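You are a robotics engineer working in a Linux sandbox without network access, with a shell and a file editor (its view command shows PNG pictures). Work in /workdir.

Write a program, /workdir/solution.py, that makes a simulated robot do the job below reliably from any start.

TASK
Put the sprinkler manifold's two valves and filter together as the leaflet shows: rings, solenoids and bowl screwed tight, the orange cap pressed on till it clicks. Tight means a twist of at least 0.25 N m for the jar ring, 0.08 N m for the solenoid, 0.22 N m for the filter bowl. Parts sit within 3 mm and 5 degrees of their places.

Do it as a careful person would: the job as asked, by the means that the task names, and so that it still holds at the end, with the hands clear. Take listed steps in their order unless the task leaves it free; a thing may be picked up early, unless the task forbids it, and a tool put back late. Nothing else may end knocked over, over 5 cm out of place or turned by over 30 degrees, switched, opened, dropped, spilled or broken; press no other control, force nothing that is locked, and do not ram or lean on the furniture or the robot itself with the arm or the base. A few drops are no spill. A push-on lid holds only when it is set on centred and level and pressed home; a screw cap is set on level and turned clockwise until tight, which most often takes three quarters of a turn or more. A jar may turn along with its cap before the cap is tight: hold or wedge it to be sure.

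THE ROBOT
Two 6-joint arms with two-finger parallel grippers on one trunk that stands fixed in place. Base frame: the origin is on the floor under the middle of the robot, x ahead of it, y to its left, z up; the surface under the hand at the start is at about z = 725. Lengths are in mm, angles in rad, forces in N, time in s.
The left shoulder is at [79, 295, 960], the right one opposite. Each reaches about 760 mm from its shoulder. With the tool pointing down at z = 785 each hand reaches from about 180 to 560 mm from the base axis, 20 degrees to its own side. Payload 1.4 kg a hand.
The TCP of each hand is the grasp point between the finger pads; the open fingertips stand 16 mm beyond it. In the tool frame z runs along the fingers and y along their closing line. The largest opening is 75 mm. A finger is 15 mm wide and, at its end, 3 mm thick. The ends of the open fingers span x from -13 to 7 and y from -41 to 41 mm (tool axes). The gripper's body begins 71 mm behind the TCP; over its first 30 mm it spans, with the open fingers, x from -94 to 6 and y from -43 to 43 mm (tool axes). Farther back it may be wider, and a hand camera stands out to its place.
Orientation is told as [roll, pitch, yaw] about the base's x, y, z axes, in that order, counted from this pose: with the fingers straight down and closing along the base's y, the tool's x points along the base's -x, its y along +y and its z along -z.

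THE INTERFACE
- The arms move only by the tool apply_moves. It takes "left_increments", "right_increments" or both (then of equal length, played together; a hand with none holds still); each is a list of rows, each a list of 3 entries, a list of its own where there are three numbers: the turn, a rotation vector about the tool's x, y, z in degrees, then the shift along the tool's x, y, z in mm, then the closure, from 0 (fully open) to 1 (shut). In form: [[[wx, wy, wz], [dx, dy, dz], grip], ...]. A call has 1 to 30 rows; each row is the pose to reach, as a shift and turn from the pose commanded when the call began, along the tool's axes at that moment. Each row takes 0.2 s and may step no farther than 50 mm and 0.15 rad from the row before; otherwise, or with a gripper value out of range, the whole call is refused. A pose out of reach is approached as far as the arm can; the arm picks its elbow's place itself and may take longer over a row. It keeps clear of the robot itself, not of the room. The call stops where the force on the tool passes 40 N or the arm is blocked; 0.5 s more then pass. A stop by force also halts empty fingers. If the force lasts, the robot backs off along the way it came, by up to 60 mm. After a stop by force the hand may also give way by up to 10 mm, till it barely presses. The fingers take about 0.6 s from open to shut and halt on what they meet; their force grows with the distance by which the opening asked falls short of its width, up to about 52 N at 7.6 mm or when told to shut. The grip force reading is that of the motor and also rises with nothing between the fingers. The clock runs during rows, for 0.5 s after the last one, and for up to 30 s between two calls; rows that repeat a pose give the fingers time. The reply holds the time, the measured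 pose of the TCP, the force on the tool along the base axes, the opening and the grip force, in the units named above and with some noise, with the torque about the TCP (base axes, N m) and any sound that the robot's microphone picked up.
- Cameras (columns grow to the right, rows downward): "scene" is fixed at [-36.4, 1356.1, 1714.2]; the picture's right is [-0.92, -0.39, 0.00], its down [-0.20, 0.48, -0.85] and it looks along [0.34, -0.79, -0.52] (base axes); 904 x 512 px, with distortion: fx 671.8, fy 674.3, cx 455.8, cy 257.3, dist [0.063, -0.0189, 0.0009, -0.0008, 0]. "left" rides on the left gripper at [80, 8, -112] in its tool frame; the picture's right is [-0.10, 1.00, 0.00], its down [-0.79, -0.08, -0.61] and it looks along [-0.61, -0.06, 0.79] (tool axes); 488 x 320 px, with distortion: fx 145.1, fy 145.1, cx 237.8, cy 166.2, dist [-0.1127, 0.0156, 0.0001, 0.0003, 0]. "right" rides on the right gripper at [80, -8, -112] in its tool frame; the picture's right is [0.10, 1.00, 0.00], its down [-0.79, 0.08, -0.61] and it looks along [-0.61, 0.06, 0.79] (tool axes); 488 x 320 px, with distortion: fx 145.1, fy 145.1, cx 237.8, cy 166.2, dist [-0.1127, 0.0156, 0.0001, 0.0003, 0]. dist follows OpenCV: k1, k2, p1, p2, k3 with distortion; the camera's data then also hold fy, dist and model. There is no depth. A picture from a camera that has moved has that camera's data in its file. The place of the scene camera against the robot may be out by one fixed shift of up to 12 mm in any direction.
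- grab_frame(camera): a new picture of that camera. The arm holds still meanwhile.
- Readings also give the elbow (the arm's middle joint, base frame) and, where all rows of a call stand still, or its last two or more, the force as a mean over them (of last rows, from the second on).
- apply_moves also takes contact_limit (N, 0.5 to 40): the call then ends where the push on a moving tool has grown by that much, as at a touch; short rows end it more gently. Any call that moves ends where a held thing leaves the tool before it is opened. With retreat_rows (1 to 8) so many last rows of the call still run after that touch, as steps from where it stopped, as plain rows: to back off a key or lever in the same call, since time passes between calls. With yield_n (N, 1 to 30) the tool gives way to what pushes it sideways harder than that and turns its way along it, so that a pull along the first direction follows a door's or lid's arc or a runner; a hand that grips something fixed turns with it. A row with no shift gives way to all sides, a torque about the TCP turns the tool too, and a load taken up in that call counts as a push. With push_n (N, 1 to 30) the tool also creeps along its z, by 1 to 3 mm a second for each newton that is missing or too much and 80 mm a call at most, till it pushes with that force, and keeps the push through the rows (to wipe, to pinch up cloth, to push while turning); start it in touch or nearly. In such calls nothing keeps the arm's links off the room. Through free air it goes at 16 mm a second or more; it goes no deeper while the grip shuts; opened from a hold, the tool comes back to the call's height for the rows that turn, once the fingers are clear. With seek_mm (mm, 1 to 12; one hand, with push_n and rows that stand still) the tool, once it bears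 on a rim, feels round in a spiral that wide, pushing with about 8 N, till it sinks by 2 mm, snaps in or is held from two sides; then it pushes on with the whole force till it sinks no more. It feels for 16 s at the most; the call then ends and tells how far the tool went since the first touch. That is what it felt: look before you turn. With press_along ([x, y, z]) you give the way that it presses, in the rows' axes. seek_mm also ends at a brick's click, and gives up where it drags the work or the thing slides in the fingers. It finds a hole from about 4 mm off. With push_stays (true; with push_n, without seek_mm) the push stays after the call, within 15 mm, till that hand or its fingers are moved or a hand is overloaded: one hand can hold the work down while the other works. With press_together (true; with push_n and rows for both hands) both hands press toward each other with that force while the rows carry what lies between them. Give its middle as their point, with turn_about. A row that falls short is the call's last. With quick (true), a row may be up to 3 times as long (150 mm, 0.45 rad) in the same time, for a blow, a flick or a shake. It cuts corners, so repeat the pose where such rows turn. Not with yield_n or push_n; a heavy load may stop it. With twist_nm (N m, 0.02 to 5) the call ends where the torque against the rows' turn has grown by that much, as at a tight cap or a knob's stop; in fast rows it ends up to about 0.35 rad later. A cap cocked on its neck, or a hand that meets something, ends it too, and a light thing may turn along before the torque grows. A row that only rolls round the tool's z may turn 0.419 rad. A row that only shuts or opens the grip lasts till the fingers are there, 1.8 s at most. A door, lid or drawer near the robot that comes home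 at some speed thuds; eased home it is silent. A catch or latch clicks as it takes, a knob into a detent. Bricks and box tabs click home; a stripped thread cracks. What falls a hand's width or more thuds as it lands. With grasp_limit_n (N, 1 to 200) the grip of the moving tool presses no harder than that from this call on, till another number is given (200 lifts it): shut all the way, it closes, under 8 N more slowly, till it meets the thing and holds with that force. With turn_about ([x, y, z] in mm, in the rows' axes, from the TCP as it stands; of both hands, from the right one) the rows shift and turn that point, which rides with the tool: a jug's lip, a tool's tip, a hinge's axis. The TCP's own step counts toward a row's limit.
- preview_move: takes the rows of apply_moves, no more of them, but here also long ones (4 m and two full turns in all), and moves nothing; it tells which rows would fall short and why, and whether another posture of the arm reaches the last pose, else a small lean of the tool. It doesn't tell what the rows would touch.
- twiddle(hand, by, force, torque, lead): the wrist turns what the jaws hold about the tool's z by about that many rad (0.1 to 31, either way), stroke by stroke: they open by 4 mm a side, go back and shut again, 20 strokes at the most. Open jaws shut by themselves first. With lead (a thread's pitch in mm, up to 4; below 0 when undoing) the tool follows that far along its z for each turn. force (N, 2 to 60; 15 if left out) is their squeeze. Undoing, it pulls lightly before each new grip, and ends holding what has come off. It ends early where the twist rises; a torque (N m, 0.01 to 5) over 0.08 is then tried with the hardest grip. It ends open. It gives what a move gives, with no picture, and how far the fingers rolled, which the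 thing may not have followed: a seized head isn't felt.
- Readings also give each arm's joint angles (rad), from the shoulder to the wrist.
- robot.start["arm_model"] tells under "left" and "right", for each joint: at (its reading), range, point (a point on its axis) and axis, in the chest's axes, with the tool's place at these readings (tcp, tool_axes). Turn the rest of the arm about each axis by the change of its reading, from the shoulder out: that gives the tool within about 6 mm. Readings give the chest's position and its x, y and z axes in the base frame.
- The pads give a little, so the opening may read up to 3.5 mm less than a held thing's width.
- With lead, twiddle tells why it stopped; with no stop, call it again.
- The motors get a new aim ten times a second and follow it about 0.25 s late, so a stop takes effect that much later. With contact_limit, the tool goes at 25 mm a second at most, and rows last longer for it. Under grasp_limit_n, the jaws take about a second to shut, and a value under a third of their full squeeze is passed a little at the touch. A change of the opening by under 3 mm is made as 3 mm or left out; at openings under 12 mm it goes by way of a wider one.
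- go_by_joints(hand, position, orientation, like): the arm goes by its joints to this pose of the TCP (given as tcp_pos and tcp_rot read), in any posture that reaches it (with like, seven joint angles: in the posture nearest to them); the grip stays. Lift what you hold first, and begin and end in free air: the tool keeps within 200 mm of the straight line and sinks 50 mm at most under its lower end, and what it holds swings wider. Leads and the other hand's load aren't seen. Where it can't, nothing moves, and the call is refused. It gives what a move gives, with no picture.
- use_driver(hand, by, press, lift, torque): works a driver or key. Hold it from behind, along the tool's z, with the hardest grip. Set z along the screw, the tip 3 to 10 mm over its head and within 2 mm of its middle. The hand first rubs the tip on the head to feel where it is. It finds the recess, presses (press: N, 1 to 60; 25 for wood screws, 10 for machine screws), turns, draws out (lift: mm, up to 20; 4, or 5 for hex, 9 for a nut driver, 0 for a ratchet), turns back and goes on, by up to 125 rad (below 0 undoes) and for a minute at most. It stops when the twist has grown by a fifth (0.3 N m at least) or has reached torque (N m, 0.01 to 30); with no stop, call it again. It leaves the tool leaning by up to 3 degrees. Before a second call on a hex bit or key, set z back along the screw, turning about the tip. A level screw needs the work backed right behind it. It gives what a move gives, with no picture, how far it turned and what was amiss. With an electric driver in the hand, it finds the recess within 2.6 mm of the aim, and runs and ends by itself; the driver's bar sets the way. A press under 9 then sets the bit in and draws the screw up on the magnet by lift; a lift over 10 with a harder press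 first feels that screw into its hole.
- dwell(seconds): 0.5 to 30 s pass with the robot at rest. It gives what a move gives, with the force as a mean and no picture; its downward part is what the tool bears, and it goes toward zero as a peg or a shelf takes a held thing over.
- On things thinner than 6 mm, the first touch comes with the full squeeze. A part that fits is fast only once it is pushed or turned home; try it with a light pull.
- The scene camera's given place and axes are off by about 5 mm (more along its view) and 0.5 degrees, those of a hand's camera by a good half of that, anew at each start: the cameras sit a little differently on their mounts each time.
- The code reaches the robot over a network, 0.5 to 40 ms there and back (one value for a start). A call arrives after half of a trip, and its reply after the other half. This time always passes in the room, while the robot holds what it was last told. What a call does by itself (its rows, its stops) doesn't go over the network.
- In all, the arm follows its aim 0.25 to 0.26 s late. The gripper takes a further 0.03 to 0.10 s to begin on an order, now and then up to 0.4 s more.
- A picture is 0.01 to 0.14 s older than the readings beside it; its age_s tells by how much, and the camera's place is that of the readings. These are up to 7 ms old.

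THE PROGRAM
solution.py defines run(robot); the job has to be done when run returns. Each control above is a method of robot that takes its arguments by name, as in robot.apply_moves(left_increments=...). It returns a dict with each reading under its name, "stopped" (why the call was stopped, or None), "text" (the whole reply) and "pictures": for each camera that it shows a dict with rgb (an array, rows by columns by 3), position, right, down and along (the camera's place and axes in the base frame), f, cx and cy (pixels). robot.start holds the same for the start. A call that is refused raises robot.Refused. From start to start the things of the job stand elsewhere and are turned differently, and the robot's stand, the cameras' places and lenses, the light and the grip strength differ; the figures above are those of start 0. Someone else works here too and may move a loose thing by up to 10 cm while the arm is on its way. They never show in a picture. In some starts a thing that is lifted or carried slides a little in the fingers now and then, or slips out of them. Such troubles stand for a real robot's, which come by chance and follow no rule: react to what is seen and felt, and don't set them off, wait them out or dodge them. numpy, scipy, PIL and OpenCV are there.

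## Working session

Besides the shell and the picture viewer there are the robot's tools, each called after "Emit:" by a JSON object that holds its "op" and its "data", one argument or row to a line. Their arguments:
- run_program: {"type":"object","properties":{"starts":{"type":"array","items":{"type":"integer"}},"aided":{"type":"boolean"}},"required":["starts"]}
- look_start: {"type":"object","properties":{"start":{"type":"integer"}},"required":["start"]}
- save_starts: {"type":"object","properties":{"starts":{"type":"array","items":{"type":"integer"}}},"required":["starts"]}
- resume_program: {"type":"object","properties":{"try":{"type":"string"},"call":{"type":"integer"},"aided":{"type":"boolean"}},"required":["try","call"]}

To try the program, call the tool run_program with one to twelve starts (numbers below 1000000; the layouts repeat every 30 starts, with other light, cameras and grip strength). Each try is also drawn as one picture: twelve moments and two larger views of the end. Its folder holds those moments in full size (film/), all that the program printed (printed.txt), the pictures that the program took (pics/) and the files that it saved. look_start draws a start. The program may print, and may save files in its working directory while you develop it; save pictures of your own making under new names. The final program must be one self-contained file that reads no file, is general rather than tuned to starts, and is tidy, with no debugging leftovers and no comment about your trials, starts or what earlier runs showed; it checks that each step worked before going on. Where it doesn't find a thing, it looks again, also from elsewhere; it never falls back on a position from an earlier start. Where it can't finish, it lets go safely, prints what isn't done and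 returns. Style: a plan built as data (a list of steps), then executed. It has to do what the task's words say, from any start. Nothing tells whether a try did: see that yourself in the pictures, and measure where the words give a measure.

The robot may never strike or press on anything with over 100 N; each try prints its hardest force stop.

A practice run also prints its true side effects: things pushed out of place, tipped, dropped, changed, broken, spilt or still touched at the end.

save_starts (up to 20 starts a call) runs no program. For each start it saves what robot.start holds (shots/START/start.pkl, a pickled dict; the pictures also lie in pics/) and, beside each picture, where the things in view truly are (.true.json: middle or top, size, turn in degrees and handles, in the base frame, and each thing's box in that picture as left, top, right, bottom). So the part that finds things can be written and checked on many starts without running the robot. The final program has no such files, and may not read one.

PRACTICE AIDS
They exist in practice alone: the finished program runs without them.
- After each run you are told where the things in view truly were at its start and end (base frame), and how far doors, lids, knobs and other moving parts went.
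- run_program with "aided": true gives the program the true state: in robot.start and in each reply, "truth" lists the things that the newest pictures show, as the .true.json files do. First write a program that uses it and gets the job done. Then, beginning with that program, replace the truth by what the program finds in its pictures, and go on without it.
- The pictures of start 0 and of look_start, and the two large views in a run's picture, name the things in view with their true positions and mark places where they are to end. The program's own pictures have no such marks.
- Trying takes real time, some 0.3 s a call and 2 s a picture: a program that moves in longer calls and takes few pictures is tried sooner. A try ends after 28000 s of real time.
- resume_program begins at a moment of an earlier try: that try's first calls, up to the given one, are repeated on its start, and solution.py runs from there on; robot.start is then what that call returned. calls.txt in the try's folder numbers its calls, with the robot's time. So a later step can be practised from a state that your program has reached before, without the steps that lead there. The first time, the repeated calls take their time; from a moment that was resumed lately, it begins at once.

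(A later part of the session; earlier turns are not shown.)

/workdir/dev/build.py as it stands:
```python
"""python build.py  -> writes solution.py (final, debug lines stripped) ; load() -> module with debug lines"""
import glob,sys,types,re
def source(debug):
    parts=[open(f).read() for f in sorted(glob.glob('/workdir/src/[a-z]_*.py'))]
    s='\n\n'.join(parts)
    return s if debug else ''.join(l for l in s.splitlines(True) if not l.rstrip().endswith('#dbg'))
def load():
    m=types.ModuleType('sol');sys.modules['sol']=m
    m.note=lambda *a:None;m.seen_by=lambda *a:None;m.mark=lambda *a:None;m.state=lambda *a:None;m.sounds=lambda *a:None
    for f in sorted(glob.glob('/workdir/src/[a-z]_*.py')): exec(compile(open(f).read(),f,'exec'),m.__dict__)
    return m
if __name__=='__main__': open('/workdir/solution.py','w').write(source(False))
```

Emit:
{"op": "run_program", "data": {
  "starts": [0,1,2,3,4,6,9,10,15,24,27,29],
  "aided": true
}}

```text
start 0: the program ran to its end; ended at 203 s after 129 calls; force stops 1, the hardest at 41 N; side effects: none; picture: runs/015_start0/film.png
truly, at the start (base frame, mm): diaphragm middle [408.0, 271.0, 738.0], turned -171.0 degrees; spring middle [407.0, 39.0, 734.0], turned 52.0 degrees; bonnet middle [580.0, 330.0, 760.0], turned -90.0 degrees; plunger middle [406.0, 100.0, 740.0], turned -96.0 degrees; diaphragm middle [473.0, 296.0, 750.0], turned -147.0 degrees; spring middle [432.0, 1.0, 734.0], turned 141.0 degrees; bonnet middle [580.0, 254.0, 760.0], turned -90.0 degrees; plunger middle [545.0, -107.0, 752.0], turned -152.0 degrees; gasket middle [582.0, -162.0, 747.0], turned -90.0 degrees; filter screen middle [552.0, -231.0, 772.0], turned 149.0 degrees; jar ring middle [701.0, 350.0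, 746.0], turned 174.0 degrees; solenoid middle [413.0, 179.0, 738.0], turned -179.0 degrees; jar ring middle [678.0, 246.0, 746.0], turned -90.0 degrees; solenoid middle [390.0, -174.0, 738.0], turned -83.0 degrees; filter bowl middle [721.0, -233.0, 756.0], turned -18.0 degrees; flush cap middle [464.0, -208.0, 744.0], turned 41.0 degrees
truly, at the end (base frame, mm): diaphragm middle [408.0, 271.0, 738.0], turned -171.0 degrees; spring middle [407.0, 39.0, 734.0], turned 52.0 degrees; bonnet middle [580.0, 330.0, 760.0], turned -90.0 degrees; plunger middle [406.0, 100.0, 740.0], turned -96.0 degrees; diaphragm middle [473.0, 296.0, 750.0], turned -147.0 degrees; spring middle [432.0, 1.0, 734.0], turned 141.0 degrees; bonnet middle [580.0, 254.0, 760.0], turned -90.0 degrees; plunger middle [545.0, -107.0, 752.0], turned -152.0 degrees; gasket middle [587.0, -162.0, 748.0], turned -94.0 degrees; filter screen middle [633.0, 139.0, 816.0], turned 175.0 degrees; jar ring middle [701.0, 350.0, 746.0], turned 174.0 degrees; jar ring middle [678.0, 246.0, 746.0], turned -90.0 degrees; solenoid middle [392.0, -199.0, 738.0], turned -81.0 degrees; filter bowl middle [586.0, -209.0, 759.0], turned -100.0 degrees; flush cap middle [464.0, -208.0, 744.0], turned 41.0 degrees; folded teal t-shirt middle [576.0, -427.0, 777.0], turned -90.0 degrees

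start 1: the program ran to its end; ended at 196 s after 125 calls; force stops 0; side effects: irr bowl is still touched; picture: runs/015_start1/film.png
truly, at the start (base frame, mm): diaphragm middle [510.0, 177.0, 750.0], turned -90.0 degrees; spring middle [518.0, -202.0, 746.0], turned -132.0 degrees; bonnet middle [398.0, 66.0, 748.0], turned -178.0 degrees; plunger middle [427.0, -62.0, 740.0], turned -23.0 degrees; diaphragm middle [425.0, 180.0, 738.0], turned 83.0 degrees; spring middle [470.0, 17.0, 746.0], turned -84.0 degrees; bonnet middle [603.0, 103.0, 760.0], turned -19.0 degrees; plunger middle [415.0, -101.0, 740.0], turned 35.0 degrees; gasket middle [582.0, -312.0, 747.0], turned -90.0 degrees; filter screen middle [563.0, -370.0, 772.0], turned 2.0 degrees; jar ring middle [711.0, 214.0, 744.0], turned 170.0 degrees; solenoid middle [419.0, -152.0, 738.0], turned 147.0 degrees; jar ring middle [678.0, 96.0, 746.0], turned -90.0 degrees; solenoid middle [406.0, -347.0, 738.0], turned -166.0 degrees; filter bowl middle [688.0, -369.0, 759.0], turned -79.0 degrees; flush cap middle [471.0, -349.0, 744.0], turned -135.0 degrees
truly, at the end (base frame, mm): diaphragm middle [510.0, 177.0, 750.0], turned -90.0 degrees; spring middle [518.0, -202.0, 746.0], turned -132.0 degrees; bonnet middle [398.0, 66.0, 748.0], turned -178.0 degrees; plunger middle [427.0, -62.0, 740.0], turned -23.0 degrees; diaphragm middle [425.0, 180.0, 738.0], turned 83.0 degrees; spring middle [470.0, 17.0, 746.0], turned -84.0 degrees; bonnet middle [603.0, 103.0, 760.0], turned -19.0 degrees; plunger middle [415.0, -101.0, 740.0], turned 35.0 degrees; gasket middle [582.0, -312.0, 747.0], turned -90.0 degrees; filter screen middle [632.0, -12.0, 814.0], turned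 41.0 degrees; jar ring middle [711.0, 215.0, 744.0], turned 170.0 degrees; solenoid middle [419.0, -152.0, 738.0], turned 147.0 degrees; jar ring middle [678.0, 96.0, 746.0], turned -90.0 degrees; solenoid middle [406.0, -347.0, 738.0], turned -166.0 degrees; filter bowl middle [296.0, -88.0, 764.0], turned 117.0 degrees; flush cap middle [471.0, -349.0, 744.0], turned -135.0 degrees

start 2: the program ran to its end; ended at 459 s after 262 calls; force stops 0; side effects: none; picture: runs/015_start2/film.png
truly, at the start (base frame, mm): diaphragm middle [372.0, 44.0, 738.0], turned -166.0 degrees; spring middle [362.0, -118.0, 734.0], turned 92.0 degrees; bonnet middle [368.0, 177.0, 748.0], turned -8.0 degrees; plunger middle [421.0, -161.0, 752.0], turned -12.0 degrees; diaphragm middle [432.0, 121.0, 750.0], turned -100.0 degrees; spring middle [461.0, -180.0, 746.0], turned -103.0 degrees; bonnet middle [530.0, 104.0, 760.0], turned -90.0 degrees; plunger middle [385.0, -62.0, 740.0], turned -122.0 degrees; gasket middle [532.0, -312.0, 747.0], turned -90.0 degrees; filter screen middle [673.0, -405.0, 772.0], turned 24.0 degrees; jar ring middle [679.0, 179.0, 746.0], turned 146.0 degrees; solenoid middle [406.0, -118.0, 750.0], turned 59.0 degrees; jar ring middle [628.0, 96.0, 746.0], turned -90.0 degrees; solenoid middle [338.0, -292.0, 738.0], turned -154.0 degrees; filter bowl middle [628.0, -340.0, 782.0], turned -90.0 degrees; flush cap middle [387.0, -227.0, 732.0], turned -118.0 degrees
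truly, at the end (base frame, mm): diaphragm middle [372.0, 44.0, 738.0], turned -166.0 degrees; spring middle [362.0, -118.0, 734.0], turned 92.0 degrees; bonnet middle [368.0, 177.0, 748.0], turned -8.0 degrees; plunger middle [421.0, -161.0, 752.0], turned -12.0 degrees; diaphragm middle [433.0, 121.0, 750.0], turned -100.0 degrees; spring middle [461.0, -180.0, 746.0], turned -103.0 degrees; bonnet middle [531.0, 104.0, 760.0], turned -90.0 degrees; plunger middle [385.0, -62.0, 740.0], turned -122.0 degrees; gasket middle [537.0, -311.0, 748.0], turned -100.0 degrees; jar ring middle [680.0, 179.0, 746.0], turned 146.0 degrees; solenoid middle [409.0, -119.0, 750.0], turned -25.0 degrees; jar ring middle [629.0, 96.0, 746.0], turned -90.0 degrees; solenoid middle [338.0, -292.0, 738.0], turned -154.0 degrees; filter bowl middle [580.0, -14.0, 822.0], turned -48.0 degrees; flush cap middle [580.0, -14.0, 864.0], turned -90.0 degrees; sprinkler manifold middle [586.0, -100.0, 762.0], turned -89.0 degrees

start 3: the program ran to its end; ended at 389 s after 235 calls; force stops 0; side effects: none; picture: runs/015_start3/film.png
truly, at the start (base frame, mm): diaphragm middle [379.0, 219.0, 738.0], turned -36.0 degrees; spring middle [494.0, -141.0, 746.0], turned -97.0 degrees; bonnet middle [353.0, 134.0, 748.0], turned -159.0 degrees; plunger middle [348.0, -140.0, 740.0], turned 28.0 degrees; diaphragm middle [453.0, 223.0, 750.0], turned -179.0 degrees; spring middle [390.0, 43.0, 732.0], turned -90.0 degrees; bonnet middle [560.0, 154.0, 760.0], turned -94.0 degrees; plunger middle [366.0, -40.0, 740.0], turned 114.0 degrees; gasket middle [532.0, -262.0, 747.0], turned -90.0 degrees; filter screen middle [563.0, -320.0, 772.0], turned -150.0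 degrees; jar ring middle [628.0, 232.0, 746.0], turned -90.0 degrees; solenoid middle [421.0, -125.0, 750.0], turned -163.0 degrees; jar ring middle [628.0, 146.0, 746.0], turned -90.0 degrees; solenoid middle [458.0, -300.0, 750.0], turned 0.0 degrees; filter bowl middle [654.0, -354.0, 759.0], turned -103.0 degrees; flush cap middle [367.0, -200.0, 732.0], turned -35.0 degrees
truly, at the end (base frame, mm): diaphragm middle [379.0, 219.0, 738.0], turned -36.0 degrees; spring middle [495.0, -139.0, 746.0], turned -97.0 degrees; bonnet middle [353.0, 134.0, 748.0], turned -159.0 degrees; plunger middle [348.0, -140.0, 740.0], turned 28.0 degrees; spring middle [390.0, 43.0, 732.0], turned -90.0 degrees; bonnet middle [562.0, 156.0, 760.0], turned -94.0 degrees; plunger middle [366.0, -40.0, 740.0], turned 114.0 degrees; gasket middle [538.0, -262.0, 748.0], turned 94.0 degrees; jar ring middle [630.0, 234.0, 746.0], turned -90.0 degrees; solenoid middle [422.0, -126.0, 750.0], turned -79.0 degrees; jar ring middle [630.0, 147.0, 746.0], turned -90.0 degrees; solenoid middle [460.0, -296.0, 750.0], turned 66.0 degrees; filter bowl middle [581.0, 38.0, 822.0], turned -133.0 degrees; flush cap middle [332.0, -142.0, 737.0], turned 174.0 degrees; manifold board middle [541.0, -48.0, 738.0], turned -90.0 degrees; folded teal t-shirt middle [526.0, -527.0, 777.0], turned -90.0 degrees

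start 4: the program ran to its end; ended at 249 s after 150 calls; force stops 0; side effects: irr bowl is still touched; picture: runs/015_start4/film.png
truly, at the start (base frame, mm): diaphragm middle [386.0, 131.0, 740.0], turned 83.0 degrees; spring middle [381.0, -140.0, 734.0], turned -122.0 degrees; bonnet middle [368.0, 200.0, 748.0], turned 1.0 degrees; plunger middle [492.0, -221.0, 752.0], turned 2.0 degrees; diaphragm middle [547.0, 199.0, 750.0], turned 124.0 degrees; spring middle [381.0, -16.0, 734.0], turned 101.0 degrees; bonnet middle [554.0, 123.0, 760.0], turned 125.0 degrees; plunger middle [367.0, -74.0, 740.0], turned -9.0 degrees; gasket middle [532.0, -312.0, 747.0], turned -90.0 degrees; filter screen middle [490.0, -381.0, 772.0], turned -171.0 degrees; jar ring middle [628.0, 182.0, 746.0], turned -90.0 degrees; solenoid middle [379.0, -162.0, 741.0], turned 114.0 degrees; jar ring middle [628.0, 96.0, 746.0], turned -90.0 degrees; solenoid middle [379.0, -242.0, 738.0], turned 167.0 degrees; filter bowl middle [647.0, -400.0, 759.0], turned -107.0 degrees; flush cap middle [347.0, -312.0, 732.0], turned 110.0 degrees
truly, at the end (base frame, mm): diaphragm middle [386.0, 131.0, 740.0], turned 84.0 degrees; spring middle [381.0, -140.0, 734.0], turned -122.0 degrees; bonnet middle [368.0, 200.0, 748.0], turned 1.0 degrees; plunger middle [491.0, -221.0, 752.0], turned 2.0 degrees; diaphragm middle [547.0, 199.0, 750.0], turned 124.0 degrees; spring middle [381.0, -16.0, 734.0], turned 101.0 degrees; bonnet middle [554.0, 123.0, 760.0], turned 125.0 degrees; plunger middle [367.0, -74.0, 740.0], turned -9.0 degrees; gasket middle [531.0, -307.0, 748.0], turned -78.0 degrees; filter screen middle [580.0, -14.0, 816.0], turned -133.0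 degrees; jar ring middle [628.0, 182.0, 746.0], turned -90.0 degrees; solenoid middle [378.0, -163.0, 741.0], turned 115.0 degrees; jar ring middle [628.0, 96.0, 746.0], turned -90.0 degrees; solenoid middle [379.0, -242.0, 738.0], turned 167.0 degrees; filter bowl middle [298.0, -207.0, 765.0], turned 133.0 degrees; flush cap middle [347.0, -312.0, 732.0], turned 110.0 degrees

start 6: the program ran to its end; ended at 233 s after 141 calls; force stops 0; side effects: none; picture: runs/015_start6/film.png
truly, at the start (base frame, mm): diaphragm middle [458.0, 347.0, 750.0], turned -40.0 degrees; spring middle [353.0, 8.0, 734.0], turned 115.0 degrees; bonnet middle [548.0, 316.0, 760.0], turned 116.0 degrees; plunger middle [380.0, 189.0, 740.0], turned 84.0 degrees; diaphragm middle [377.0, 279.0, 738.0], turned -60.0 degrees; spring middle [391.0, 27.0, 734.0], turned 15.0 degrees; bonnet middle [530.0, 254.0, 760.0], turned -90.0 degrees; plunger middle [372.0, 111.0, 740.0], turned -156.0 degrees; gasket middle [532.0, -162.0, 747.0], turned -90.0 degrees; filter screen middle [544.0, -271.0, 772.0], turned -144.0 degrees; jar ring middle [652.0, 350.0, 746.0], turned -120.0 degrees; solenoid middle [411.0, -38.0, 750.0], turned -122.0 degrees; jar ring middle [628.0, 246.0, 746.0], turned -90.0 degrees; solenoid middle [432.0, -268.0, 750.0], turned 125.0 degrees; filter bowl middle [601.0, -180.0, 759.0], turned 151.0 degrees; flush cap middle [409.0, -188.0, 744.0], turned -168.0 degrees
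truly, at the end (base frame, mm): diaphragm middle [458.0, 347.0, 750.0], turned -40.0 degrees; spring middle [353.0, 8.0, 734.0], turned 115.0 degrees; bonnet middle [548.0, 316.0, 760.0], turned 116.0 degrees; plunger middle [380.0, 189.0, 740.0], turned 84.0 degrees; diaphragm middle [377.0, 279.0, 738.0], turned -60.0 degrees; spring middle [391.0, 27.0, 734.0], turned 15.0 degrees; bonnet middle [530.0, 254.0, 760.0], turned -90.0 degrees; plunger middle [372.0, 111.0, 740.0], turned -156.0 degrees; gasket middle [532.0, -156.0, 748.0], turned -73.0 degrees; filter screen middle [583.0, 139.0, 816.0], turned -110.0 degrees; jar ring middle [652.0, 350.0, 746.0], turned -120.0 degrees; solenoid middle [413.0, -40.0, 750.0], turned -56.0 degrees; jar ring middle [628.0, 246.0, 746.0], turned -90.0 degrees; solenoid middle [434.0, -266.0, 750.0], turned 43.0 degrees; filter bowl middle [667.0, -133.0, 756.0], turned 62.0 degrees; flush cap middle [409.0, -188.0, 744.0], turned -168.0 degrees

start 9: the program ran to its end; ended at 267 s after 157 calls; force stops 0; side effects: none; picture: runs/015_start9/film.png
truly, at the start (base frame, mm): diaphragm middle [346.0, 251.0, 738.0], turned 164.0 degrees; spring middle [410.0, 169.0, 746.0], turned 20.0 degrees; bonnet middle [360.0, 334.0, 748.0], turned 18.0 degrees; plunger middle [465.0, -33.0, 752.0], turned 145.0 degrees; diaphragm middle [431.0, 334.0, 750.0], turned 65.0 degrees; spring middle [376.0, 131.0, 734.0], turned -125.0 degrees; bonnet middle [530.0, 254.0, 760.0], turned -90.0 degrees; plunger middle [350.0, 169.0, 740.0], turned -141.0 degrees; gasket middle [532.0, -162.0, 747.0], turned -90.0 degrees; filter screen middle [522.0, -262.0, 772.0], turned -144.0 degrees; jar ring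 middle [609.0, 332.0, 746.0], turned -3.0 degrees; solenoid middle [342.0, 30.0, 738.0], turned 41.0 degrees; jar ring middle [628.0, 246.0, 746.0], turned -90.0 degrees; solenoid middle [417.0, -63.0, 750.0], turned 13.0 degrees; filter bowl middle [599.0, -230.0, 759.0], turned 9.0 degrees; flush cap middle [428.0, -237.0, 744.0], turned -85.0 degrees
truly, at the end (base frame, mm): diaphragm middle [346.0, 251.0, 738.0], turned 164.0 degrees; spring middle [411.0, 170.0, 746.0], turned 20.0 degrees; bonnet middle [360.0, 334.0, 748.0], turned 18.0 degrees; plunger middle [465.0, -32.0, 752.0], turned 145.0 degrees; diaphragm middle [432.0, 335.0, 750.0], turned 65.0 degrees; spring middle [376.0, 131.0, 734.0], turned -125.0 degrees; bonnet middle [531.0, 255.0, 760.0], turned -90.0 degrees; plunger middle [350.0, 169.0, 740.0], turned -141.0 degrees; gasket middle [535.0, -157.0, 748.0], turned -96.0 degrees; jar ring middle [610.0, 333.0, 746.0], turned -3.0 degrees; solenoid middle [342.0, 30.0, 738.0], turned 41.0 degrees; jar ring middle [629.0, 247.0, 746.0], turned -90.0 degrees; solenoid middle [418.0, -62.0, 750.0], turned 13.0 degrees; filter bowl middle [581.0, 138.0, 831.0], turned -100.0 degrees; flush cap middle [428.0, -236.0, 744.0], turned -85.0 degrees; folded teal t-shirt middle [526.0, -427.0, 777.0], turned -90.0 degrees

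start 10: the program ran to its end; ended at 478 s after 264 calls; force stops 0; side effects: none; picture: runs/015_start10/film.png
truly, at the start (base frame, mm): diaphragm middle [424.0, 273.0, 750.0], turned 176.0 degrees; spring middle [369.0, 129.0, 734.0], turned -114.0 degrees; bonnet middle [377.0, 198.0, 748.0], turned 81.0 degrees; plunger middle [408.0, -24.0, 752.0], turned -172.0 degrees; diaphragm middle [466.0, 213.0, 750.0], turned -98.0 degrees; spring middle [385.0, 81.0, 734.0], turned 38.0 degrees; bonnet middle [556.0, 205.0, 760.0], turned 81.0 degrees; plunger middle [508.0, -153.0, 752.0], turned 103.0 degrees; gasket middle [532.0, -212.0, 747.0], turned -90.0 degrees; filter screen middle [668.0, -304.0, 772.0], turned -65.0 degrees; jar ring middle [628.0, 282.0, 746.0], turned -90.0 degrees; solenoid middle [369.0, -26.0, 738.0], turned 123.0 degrees; jar ring middle [628.0, 196.0, 746.0], turned -90.0 degrees; solenoid middle [359.0, -257.0, 738.0], turned 160.0 degrees; filter bowl middle [582.0, -288.0, 759.0], turned 160.0 degrees; flush cap middle [369.0, -314.0, 732.0], turned 10.0 degrees
truly, at the end (base frame, mm): diaphragm middle [424.0, 273.0, 750.0], turned 176.0 degrees; spring middle [369.0, 129.0, 734.0], turned -114.0 degrees; bonnet middle [377.0, 198.0, 748.0], turned 81.0 degrees; plunger middle [408.0, -24.0, 752.0], turned -172.0 degrees; diaphragm middle [466.0, 213.0, 750.0], turned -98.0 degrees; spring middle [385.0, 81.0, 734.0], turned 38.0 degrees; bonnet middle [556.0, 205.0, 760.0], turned 81.0 degrees; plunger middle [508.0, -153.0, 752.0], turned 103.0 degrees; gasket middle [529.0, -214.0, 748.0], turned -78.0 degrees; jar ring middle [628.0, 282.0, 746.0], turned -90.0 degrees; solenoid middle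 [369.0, -26.0, 738.0], turned 123.0 degrees; jar ring middle [628.0, 196.0, 746.0], turned -90.0 degrees; solenoid middle [359.0, -257.0, 738.0], turned 160.0 degrees; filter bowl middle [579.0, 86.0, 822.0], turned 168.0 degrees; flush cap middle [263.0, -252.0, 732.0], turned 80.0 degrees; yellow towel middle [494.0, 492.0, 749.0], its own corners [[603.0, 483.0, 730.0], [556.0, 581.0, 730.0], [395.0, 540.0, 774.0], [452.0, 374.0, 747.0]], 23% lying open

start 15: the program ran to its end; ended at 236 s after 145 calls; force stops 0; side effects: none; picture: runs/015_start15/film.png
truly, at the start (base frame, mm): diaphragm middle [440.0, 230.0, 750.0], turned -90.0 degrees; spring middle [344.0, 53.0, 734.0], turned 156.0 degrees; bonnet middle [377.0, 215.0, 748.0], turned 19.0 degrees; plunger middle [379.0, -48.0, 740.0], turned -42.0 degrees; diaphragm middle [343.0, 131.0, 738.0], turned -115.0 degrees; spring middle [389.0, -85.0, 734.0], turned -145.0 degrees; bonnet middle [530.0, 154.0, 760.0], turned -90.0 degrees; plunger middle [442.0, -109.0, 752.0], turned -134.0 degrees; gasket middle [532.0, -262.0, 747.0], turned -90.0 degrees; filter screen middle [618.0, -347.0, 772.0], turned -161.0 degrees; jar ring middle [647.0, 261.0, 746.0], turned -121.0 degrees; solenoid middle [405.0, 49.0, 750.0], turned 135.0 degrees; jar ring middle [628.0, 146.0, 746.0], turned -90.0 degrees; solenoid middle [349.0, -156.0, 738.0], turned -43.0 degrees; filter bowl middle [628.0, -290.0, 782.0], turned -90.0 degrees; flush cap middle [381.0, -269.0, 732.0], turned 108.0 degrees
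truly, at the end (base frame, mm): diaphragm middle [440.0, 230.0, 750.0], turned -90.0 degrees; spring middle [344.0, 53.0, 734.0], turned 156.0 degrees; bonnet middle [377.0, 215.0, 748.0], turned 19.0 degrees; plunger middle [379.0, -48.0, 740.0], turned -42.0 degrees; spring middle [389.0, -85.0, 734.0], turned -145.0 degrees; bonnet middle [530.0, 154.0, 760.0], turned -90.0 degrees; plunger middle [442.0, -109.0, 752.0], turned -134.0 degrees; gasket middle [532.0, -262.0, 747.0], turned -107.0 degrees; filter screen middle [581.0, 36.0, 816.0], turned -141.0 degrees; jar ring middle [647.0, 261.0, 746.0], turned -121.0 degrees; solenoid middle [405.0, 52.0, 750.0], turned 82.0 degrees; jar ring middle [628.0, 146.0, 746.0], turned -90.0 degrees; solenoid middle [349.0, -156.0, 738.0], turned -43.0 degrees; filter bowl middle [610.0, -223.0, 782.0], turned -91.0 degrees; flush cap middle [381.0, -269.0, 732.0], turned 108.0 degrees; sprinkler manifold middle [585.0, -50.0, 762.0], turned -90.0 degrees

start 24: the program ran to its end; ended at 250 s after 151 calls; force stops 0; side effects: none; picture: runs/015_start24/film.png
truly, at the start (base frame, mm): diaphragm middle [497.0, 256.0, 750.0], turned -139.0 degrees; spring middle [418.0, 74.0, 734.0], turned -20.0 degrees; bonnet middle [580.0, 330.0, 760.0], turned -90.0 degrees; plunger middle [471.0, 169.0, 752.0], turned -119.0 degrees; diaphragm middle [411.0, 298.0, 738.0], turned 136.0 degrees; spring middle [407.0, -35.0, 734.0], turned -67.0 degrees; bonnet middle [567.0, 264.0, 760.0], turned 112.0 degrees; plunger middle [555.0, -91.0, 752.0], turned 27.0 degrees; gasket middle [582.0, -162.0, 747.0], turned -90.0 degrees; filter screen middle [532.0, -216.0, 772.0], turned -73.0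 degrees; jar ring middle [678.0, 332.0, 746.0], turned -90.0 degrees; solenoid middle [398.0, 177.0, 738.0], turned -106.0 degrees; jar ring middle [678.0, 246.0, 746.0], turned -90.0 degrees; solenoid middle [453.0, -181.0, 750.0], turned 59.0 degrees; filter bowl middle [693.0, -254.0, 759.0], turned -47.0 degrees; flush cap middle [509.0, -122.0, 744.0], turned 69.0 degrees
truly, at the end (base frame, mm): diaphragm middle [497.0, 256.0, 750.0], turned -139.0 degrees; spring middle [418.0, 74.0, 734.0], turned -20.0 degrees; bonnet middle [580.0, 330.0, 760.0], turned -90.0 degrees; plunger middle [471.0, 169.0, 752.0], turned -119.0 degrees; diaphragm middle [411.0, 298.0, 738.0], turned 136.0 degrees; spring middle [407.0, -35.0, 734.0], turned -67.0 degrees; bonnet middle [567.0, 264.0, 760.0], turned 112.0 degrees; plunger middle [555.0, -91.0, 752.0], turned 27.0 degrees; gasket middle [578.0, -165.0, 748.0], turned -94.0 degrees; filter screen middle [631.0, 135.0, 816.0], turned -50.0 degrees; jar ring middle [678.0, 332.0, 746.0], turned -90.0 degrees; solenoid middle [398.0, 177.0, 738.0], turned -106.0 degrees; jar ring middle [678.0, 246.0, 746.0], turned -90.0 degrees; solenoid middle [455.0, -182.0, 750.0], turned -17.0 degrees; filter bowl middle [767.0, -209.0, 748.0], turned -159.0 degrees; flush cap middle [509.0, -122.0, 744.0], turned 69.0 degrees

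start 27: the program ran to its end; ended at 185 s after 115 calls; force stops 0; side effects: none; picture: runs/015_start27/film.png
truly, at the start (base frame, mm): diaphragm middle [377.0, 249.0, 738.0], turned 5.0 degrees; spring middle [342.0, 87.0, 734.0], turned 35.0 degrees; bonnet middle [464.0, 262.0, 760.0], turned 73.0 degrees; plunger middle [418.0, 55.0, 752.0], turned -26.0 degrees; diaphragm middle [386.0, 192.0, 740.0], turned 179.0 degrees; spring middle [499.0, -78.0, 746.0], turned 46.0 degrees; bonnet middle [530.0, 204.0, 760.0], turned -90.0 degrees; plunger middle [373.0, 53.0, 740.0], turned 27.0 degrees; gasket middle [532.0, -212.0, 747.0], turned -90.0 degrees; filter screen middle [504.0, -304.0, 772.0], turned -60.0 degrees; jar ring middle [628.0, 282.0, 746.0], turned -90.0 degrees; solenoid middle [381.0, 123.0, 743.0], turned 124.0 degrees; jar ring middle [628.0, 196.0, 746.0], turned -90.0 degrees; solenoid middle [361.0, -130.0, 738.0], turned -148.0 degrees; filter bowl middle [660.0, -290.0, 759.0], turned -10.0 degrees; flush cap middle [414.0, -242.0, 744.0], turned 90.0 degrees
truly, at the end (base frame, mm): diaphragm middle [377.0, 249.0, 738.0], turned 5.0 degrees; spring middle [342.0, 87.0, 734.0], turned 35.0 degrees; bonnet middle [464.0, 262.0, 760.0], turned 73.0 degrees; plunger middle [418.0, 55.0, 752.0], turned -26.0 degrees; diaphragm middle [386.0, 192.0, 740.0], turned 179.0 degrees; spring middle [499.0, -78.0, 746.0], turned 46.0 degrees; bonnet middle [530.0, 204.0, 760.0], turned -90.0 degrees; plunger middle [373.0, 53.0, 740.0], turned 27.0 degrees; gasket middle [531.0, -215.0, 748.0], turned -151.0 degrees; filter screen middle [579.0, 87.0, 817.0], turned -18.0 degrees; jar ring middle [628.0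, 282.0, 746.0], turned -90.0 degrees; solenoid middle [381.0, 123.0, 743.0], turned 125.0 degrees; jar ring middle [628.0, 196.0, 746.0], turned -90.0 degrees; solenoid middle [361.0, -130.0, 738.0], turned -148.0 degrees; filter bowl middle [659.0, -290.0, 759.0], turned -10.0 degrees; flush cap middle [414.0, -242.0, 744.0], turned 90.0 degrees

start 29: the program ran to its end; ended at 272 s after 170 calls; force stops 0; side effects: none; picture: runs/015_start29/film.png
truly, at the start (base frame, mm): diaphragm middle [439.0, 206.0, 750.0], turned 101.0 degrees; spring middle [482.0, -95.0, 746.0], turned -16.0 degrees; bonnet middle [518.0, 271.0, 760.0], turned -126.0 degrees; plunger middle [345.0, 47.0, 740.0], turned -69.0 degrees; diaphragm middle [377.0, 237.0, 738.0], turned 2.0 degrees; spring middle [388.0, 115.0, 734.0], turned -114.0 degrees; bonnet middle [530.0, 204.0, 760.0], turned -90.0 degrees; plunger middle [403.0, 35.0, 752.0], turned 62.0 degrees; gasket middle [532.0, -212.0, 747.0], turned -90.0 degrees; filter screen middle [477.0, -291.0, 772.0], turned -73.0 degrees; jar ring middle [598.0, 312.0, 746.0], turned 73.0 degrees; solenoid middle [358.0, -86.0, 738.0], turned -138.0 degrees; jar ring middle [628.0, 196.0, 746.0], turned -90.0 degrees; solenoid middle [371.0, -238.0, 738.0], turned -173.0 degrees; filter bowl middle [615.0, -237.0, 759.0], turned -45.0 degrees; flush cap middle [352.0, -276.0, 732.0], turned -10.0 degrees
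truly, at the end (base frame, mm): diaphragm middle [439.0, 206.0, 750.0], turned 101.0 degrees; spring middle [482.0, -95.0, 746.0], turned -16.0 degrees; bonnet middle [518.0, 271.0, 760.0], turned -126.0 degrees; plunger middle [345.0, 47.0, 740.0], turned -69.0 degrees; diaphragm middle [377.0, 237.0, 738.0], turned 2.0 degrees; spring middle [388.0, 115.0, 734.0], turned -114.0 degrees; bonnet middle [530.0, 204.0, 760.0], turned -90.0 degrees; plunger middle [403.0, 35.0, 752.0], turned 62.0 degrees; filter screen middle [580.0, 87.0, 826.0], turned -35.0 degrees; jar ring middle [598.0, 312.0, 746.0], turned 73.0 degrees; solenoid middle [358.0, -86.0, 738.0], turned -138.0 degrees; jar ring middle [628.0, 196.0, 746.0], turned -90.0 degrees; solenoid middle [371.0, -238.0, 738.0], turned -173.0 degrees; filter bowl middle [615.0, -237.0, 759.0], turned -45.0 degrees; flush cap middle [352.0, -276.0, 732.0], turned -10.0 degrees; sprinkler manifold middle [584.0, 0.0, 766.0], turned -90.0 degrees
```

```bash
cd /workdir; ls; wc -l src/*.py dev/exp.py dev/harness.py; ls runs | tail -15
```

```text
dev
pics
runs
shots
solution.py
src
start0
tmp
  107 src/a_geometry.py
  161 src/b_shapes.py
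  133 src/c_model.py
  155 src/d_vision.py
  297 src/e_arm.py
  267 src/f_bench.py
  218 src/h_plan.py
  147 src/i_skills.py
  258 src/j_fitting.py
   80 dev/exp.py
   99 dev/harness.py
 1922 total
014_start29
014_start6
014_start9
015_start0
015_start1
015_start10
015_start15
015_start2
015_start24
015_start27
015_start29
015_start3
015_start4
015_start6
015_start9
```

```bash
cd /workdir; cat dev/exp.py; cat dev/tr.py
```

```text
from harness import *
K=S
def sounds(arm): return [l for l in arm.reply['text'].splitlines() if not l.startswith(('left','right','chest','time_s','taken'))]
def hooks(R):
    R.marks=[]
    def mark(b,part,views):
        for v in views[-2:] if len(views)==2 else views[-1:]:
            R.marks.append((f'{getattr(v,"n","")} {getattr(v,"hand","")[:1]}',cv2.imencode('.jpg',np.hstack([closeup(v,part.middle,max(30,part.kind.shape.radius*1.5),200,bb) for bb in ([],[part.body])]),[1,95])[1]))
    def state(b,arm,step,what):
        M=S.inverse(step.pose(b,0))@arm.pose@arm.hold
        R.note(what,np.r_[M[:3,3],np.degrees(M[:2,2])],'lag',arm.aim[:3,3]-arm.pose[:3,3],'Fz',arm['wrist_force'][2],*sounds(arm))
    S.mark=mark;S.state=state;S.sounds=sounds
def finish(R,b):
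    for k in range(0,len(R.marks),20): sheet([cv2.imdecode(m[1],1) for m in R.marks[k:k+20]],4,f'marks{k//20}.jpg',[m[0] for m in R.marks[k:k+20]])
    end(R,b)
def save(R,b,name):
    b.n=R.n;dump(b,f'ck_{name}.pkl')
def restore(robot,f):
    R=begin(robot);b=undump(f,R);R.n=b.n;hooks(R);return R,b
def tell(R,b,part):
    c=S.carry(S.inverse(b.W),part.middle);T=[t for t in R.truth or [] if KIND.get(t['name']) is part.kind and 'centre' in t]
    if T:
        t=min(T,key=lambda t:S.norm(t['centre']-c));R.note('TRUTH',t['name'],t['centre'],'tilt',t['tilt'],'yaw',t['yaw'],'est-true',c-t['centre'])
def start_no():
    import re
    m=re.search(r'start(\d+)',os.getcwd());return int(m.group(1)) if m else 0
def measure(R,b,part,step,arms,what):
    V=[b.look(a) for a in arms];S.refit(b,part,V,S.spread(1*S.DEG,(.8,.8,1.5)));S.mark(b,part,V);tell(R,b,part)
    M=S.inverse(step.pose(b,0))@part.pose;R.note(what,part.kind.name,M[:3,3],np.degrees(M[:2,2]));part.pose=step.pose(b,M[2,3]);return M[2,3]
def do(R,b,step,**o):
    kind=step.kind;part=max([p for p in b.parts if p.kind is kind and not p.port],key=lambda p:p.middle[1])
    for k in range(5):
        leg=step.plan_leg(b,part);arm=leg.arm
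        try: S.take(b,part,leg)
        except S.Trouble as e:
            R.note(e);tell(R,b,part);arm.set_opening(S.open_width(leg.radius)+8);arm.part=None;S.withdraw(b,arm)
            if k==3: raise
            continue
        tell(R,b,part)
        if leg.last: break
        S.set_down(b,leg);tell(R,b,part)
    I=S.Insertion(b,step,arm,leg.put);I.approach();arms=I.arms;ok=True;S.state(b,arm,step,'hover');tell(R,b,part)
    try:
        if kind.squash: I.hook();S.sight(b,step,arms);S.state(b,arm,step,'hooked seen')
        else: I.insert()
    except S.Trouble as e: R.note(e);ok=False
    tell(R,b,part)
    c=step.pose(b,0)[:3,3]
    if step.torque:
        for w in arms[1:]: b.park(w)
        arms=arms[:1];arm.through(S.arc(arm.aim,c,0,30*S.DEG));S.state(b,arm,step,'first')
    elif step.home: S.press(arm,step.pose(b,step.rest)[:3,3],o['held']);S.state(b,arm,step,'pressed')
    S.let_go(arm);b.loosen(.4);part.port=step.port
    if kind.squash:
        tell(R,b,part);S.tamp(b,arm,I.point+17*I.forward+10*S.Z,30,11.5);tell(R,b,part);S.tamp(b,arm,I.point+8*S.Z,45,19)
        T=[t for t in R.truth if t['name']=='gasket'][0];part.pose=step.pose(b,T['centre'][2]-737-2)
    z=measure(R,b,part,step,arms,'RESULT')
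    if step.torque: screw(R,b,step,part,z,**o)
    else: S.withdraw(b,arm)
    if kind is S.CAP:
        arm,cl=S.poke(b,step.pose(b,z+15)[:3,3],(5,10,15,20,25,30,35));measure(R,b,part,step,[arm],'RESULT')
    save(R,b,kind.name);return z
def screw(R,b,step,part,z,force=None,last=None,limit=None,**o):
    arm,grip,span,rad=S.best_stroke(b,part,step.pose(b,step.home));tool=part.pose@grip;R.note('stroke',arm.hand,span/S.DEG,np.degrees(np.arccos(-tool[2,2])),S.carry(grip,16*S.Z))
    for a in b.arms:
        if S.norm(a.pose[:3,3]-part.middle)<70: S.withdraw(b,a)
    S.come_near(b,arm,tool,S.open_width(rad));b.look(arm);arm.straight(tool,7);stalls=0;pitch=step.pitch;force=force or step.kind.squeeze;zs=[z]
    for k in range(22):
        c=step.pose(b,z)[:3,3];tool=step.pose(b,z)@grip
        if k: arm.through(np.concatenate([S.arc(tool,c,a,0),[tool]]))
        arm.squeeze(last if last and stalls>=2 else force);w=arm['opening'];p0=arm.pose;f0=S.twist_felt(arm,c)
        ok=arm.through(S.arc(S.moved(tool,-1.5*S.Z),c,0,span,.14 if z>step.home+1.6 else .08),twist_nm=limit or step.torque*1.1)
        a=-S.untwist(arm.pose@S.inverse(p0),c)[2]
        R.note('turn',k,'z',z,'grip',arm['gripper_force'],w,arm['opening'],'by',a/S.DEG,'felt',f0,S.twist_felt(arm,c),np.array(arm['wrist_force']),*sounds(arm))
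        if ok: arm.through([arm.pose])
        arm.set_opening(S.open_width(rad));z=max(z-pitch*a/2/np.pi,step.home-1);part.pose=step.pose(b,z)
        if k%3==2 or not ok or z<step.home+2.5 or step.kind is S.SOLENOID: b.loosen(.3 if ok else 1.5);z=measure(R,b,part,step,[arm],'AT');R.note('board',[t['centre'] for t in R.truth if 'manifold' in t['name'] and 'centre' in t])
        zs.append(z);stalls+=not ok or (len(zs)>3 and zs[-3]-z<.3)
        if stalls>2: break
    S.withdraw(b,arm);measure(R,b,part,step,[arm],'RESULT')
import re,sys
f=sys.argv[1];lo,hi=int(sys.argv[2]),int(sys.argv[3]);skip=sys.argv[4] if len(sys.argv)>4 else 'look|miss|fingers|refit'
import glob
f=glob.glob(f'/workdir/runs/{f.split("_")[0].zfill(3)}_start{f.split("_")[1]}/trace.txt')[0];n=0
for l in open(f).read().splitlines():
    if l.split() and l.split()[0].isdigit(): n=int(l.split()[0])
    if re.search(skip,l) or not lo<=n<=hi: continue
    l=re.sub(r' +',' ',l).replace('[ ','[').replace(' ]',']').replace(' None []','').replace(' []','').replace("'foot_top_z': ",'').replace('.0,',',').replace('.0]',']')
    l=re.sub(r'(-?\d+\.\d)\d(?=[ \]])',lambda m:m.group(1) if 'M [' not in l[:m.start()] and 'refit' not in l and 'look' not in l else m.group(0),l)
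    print(l[:200])
```

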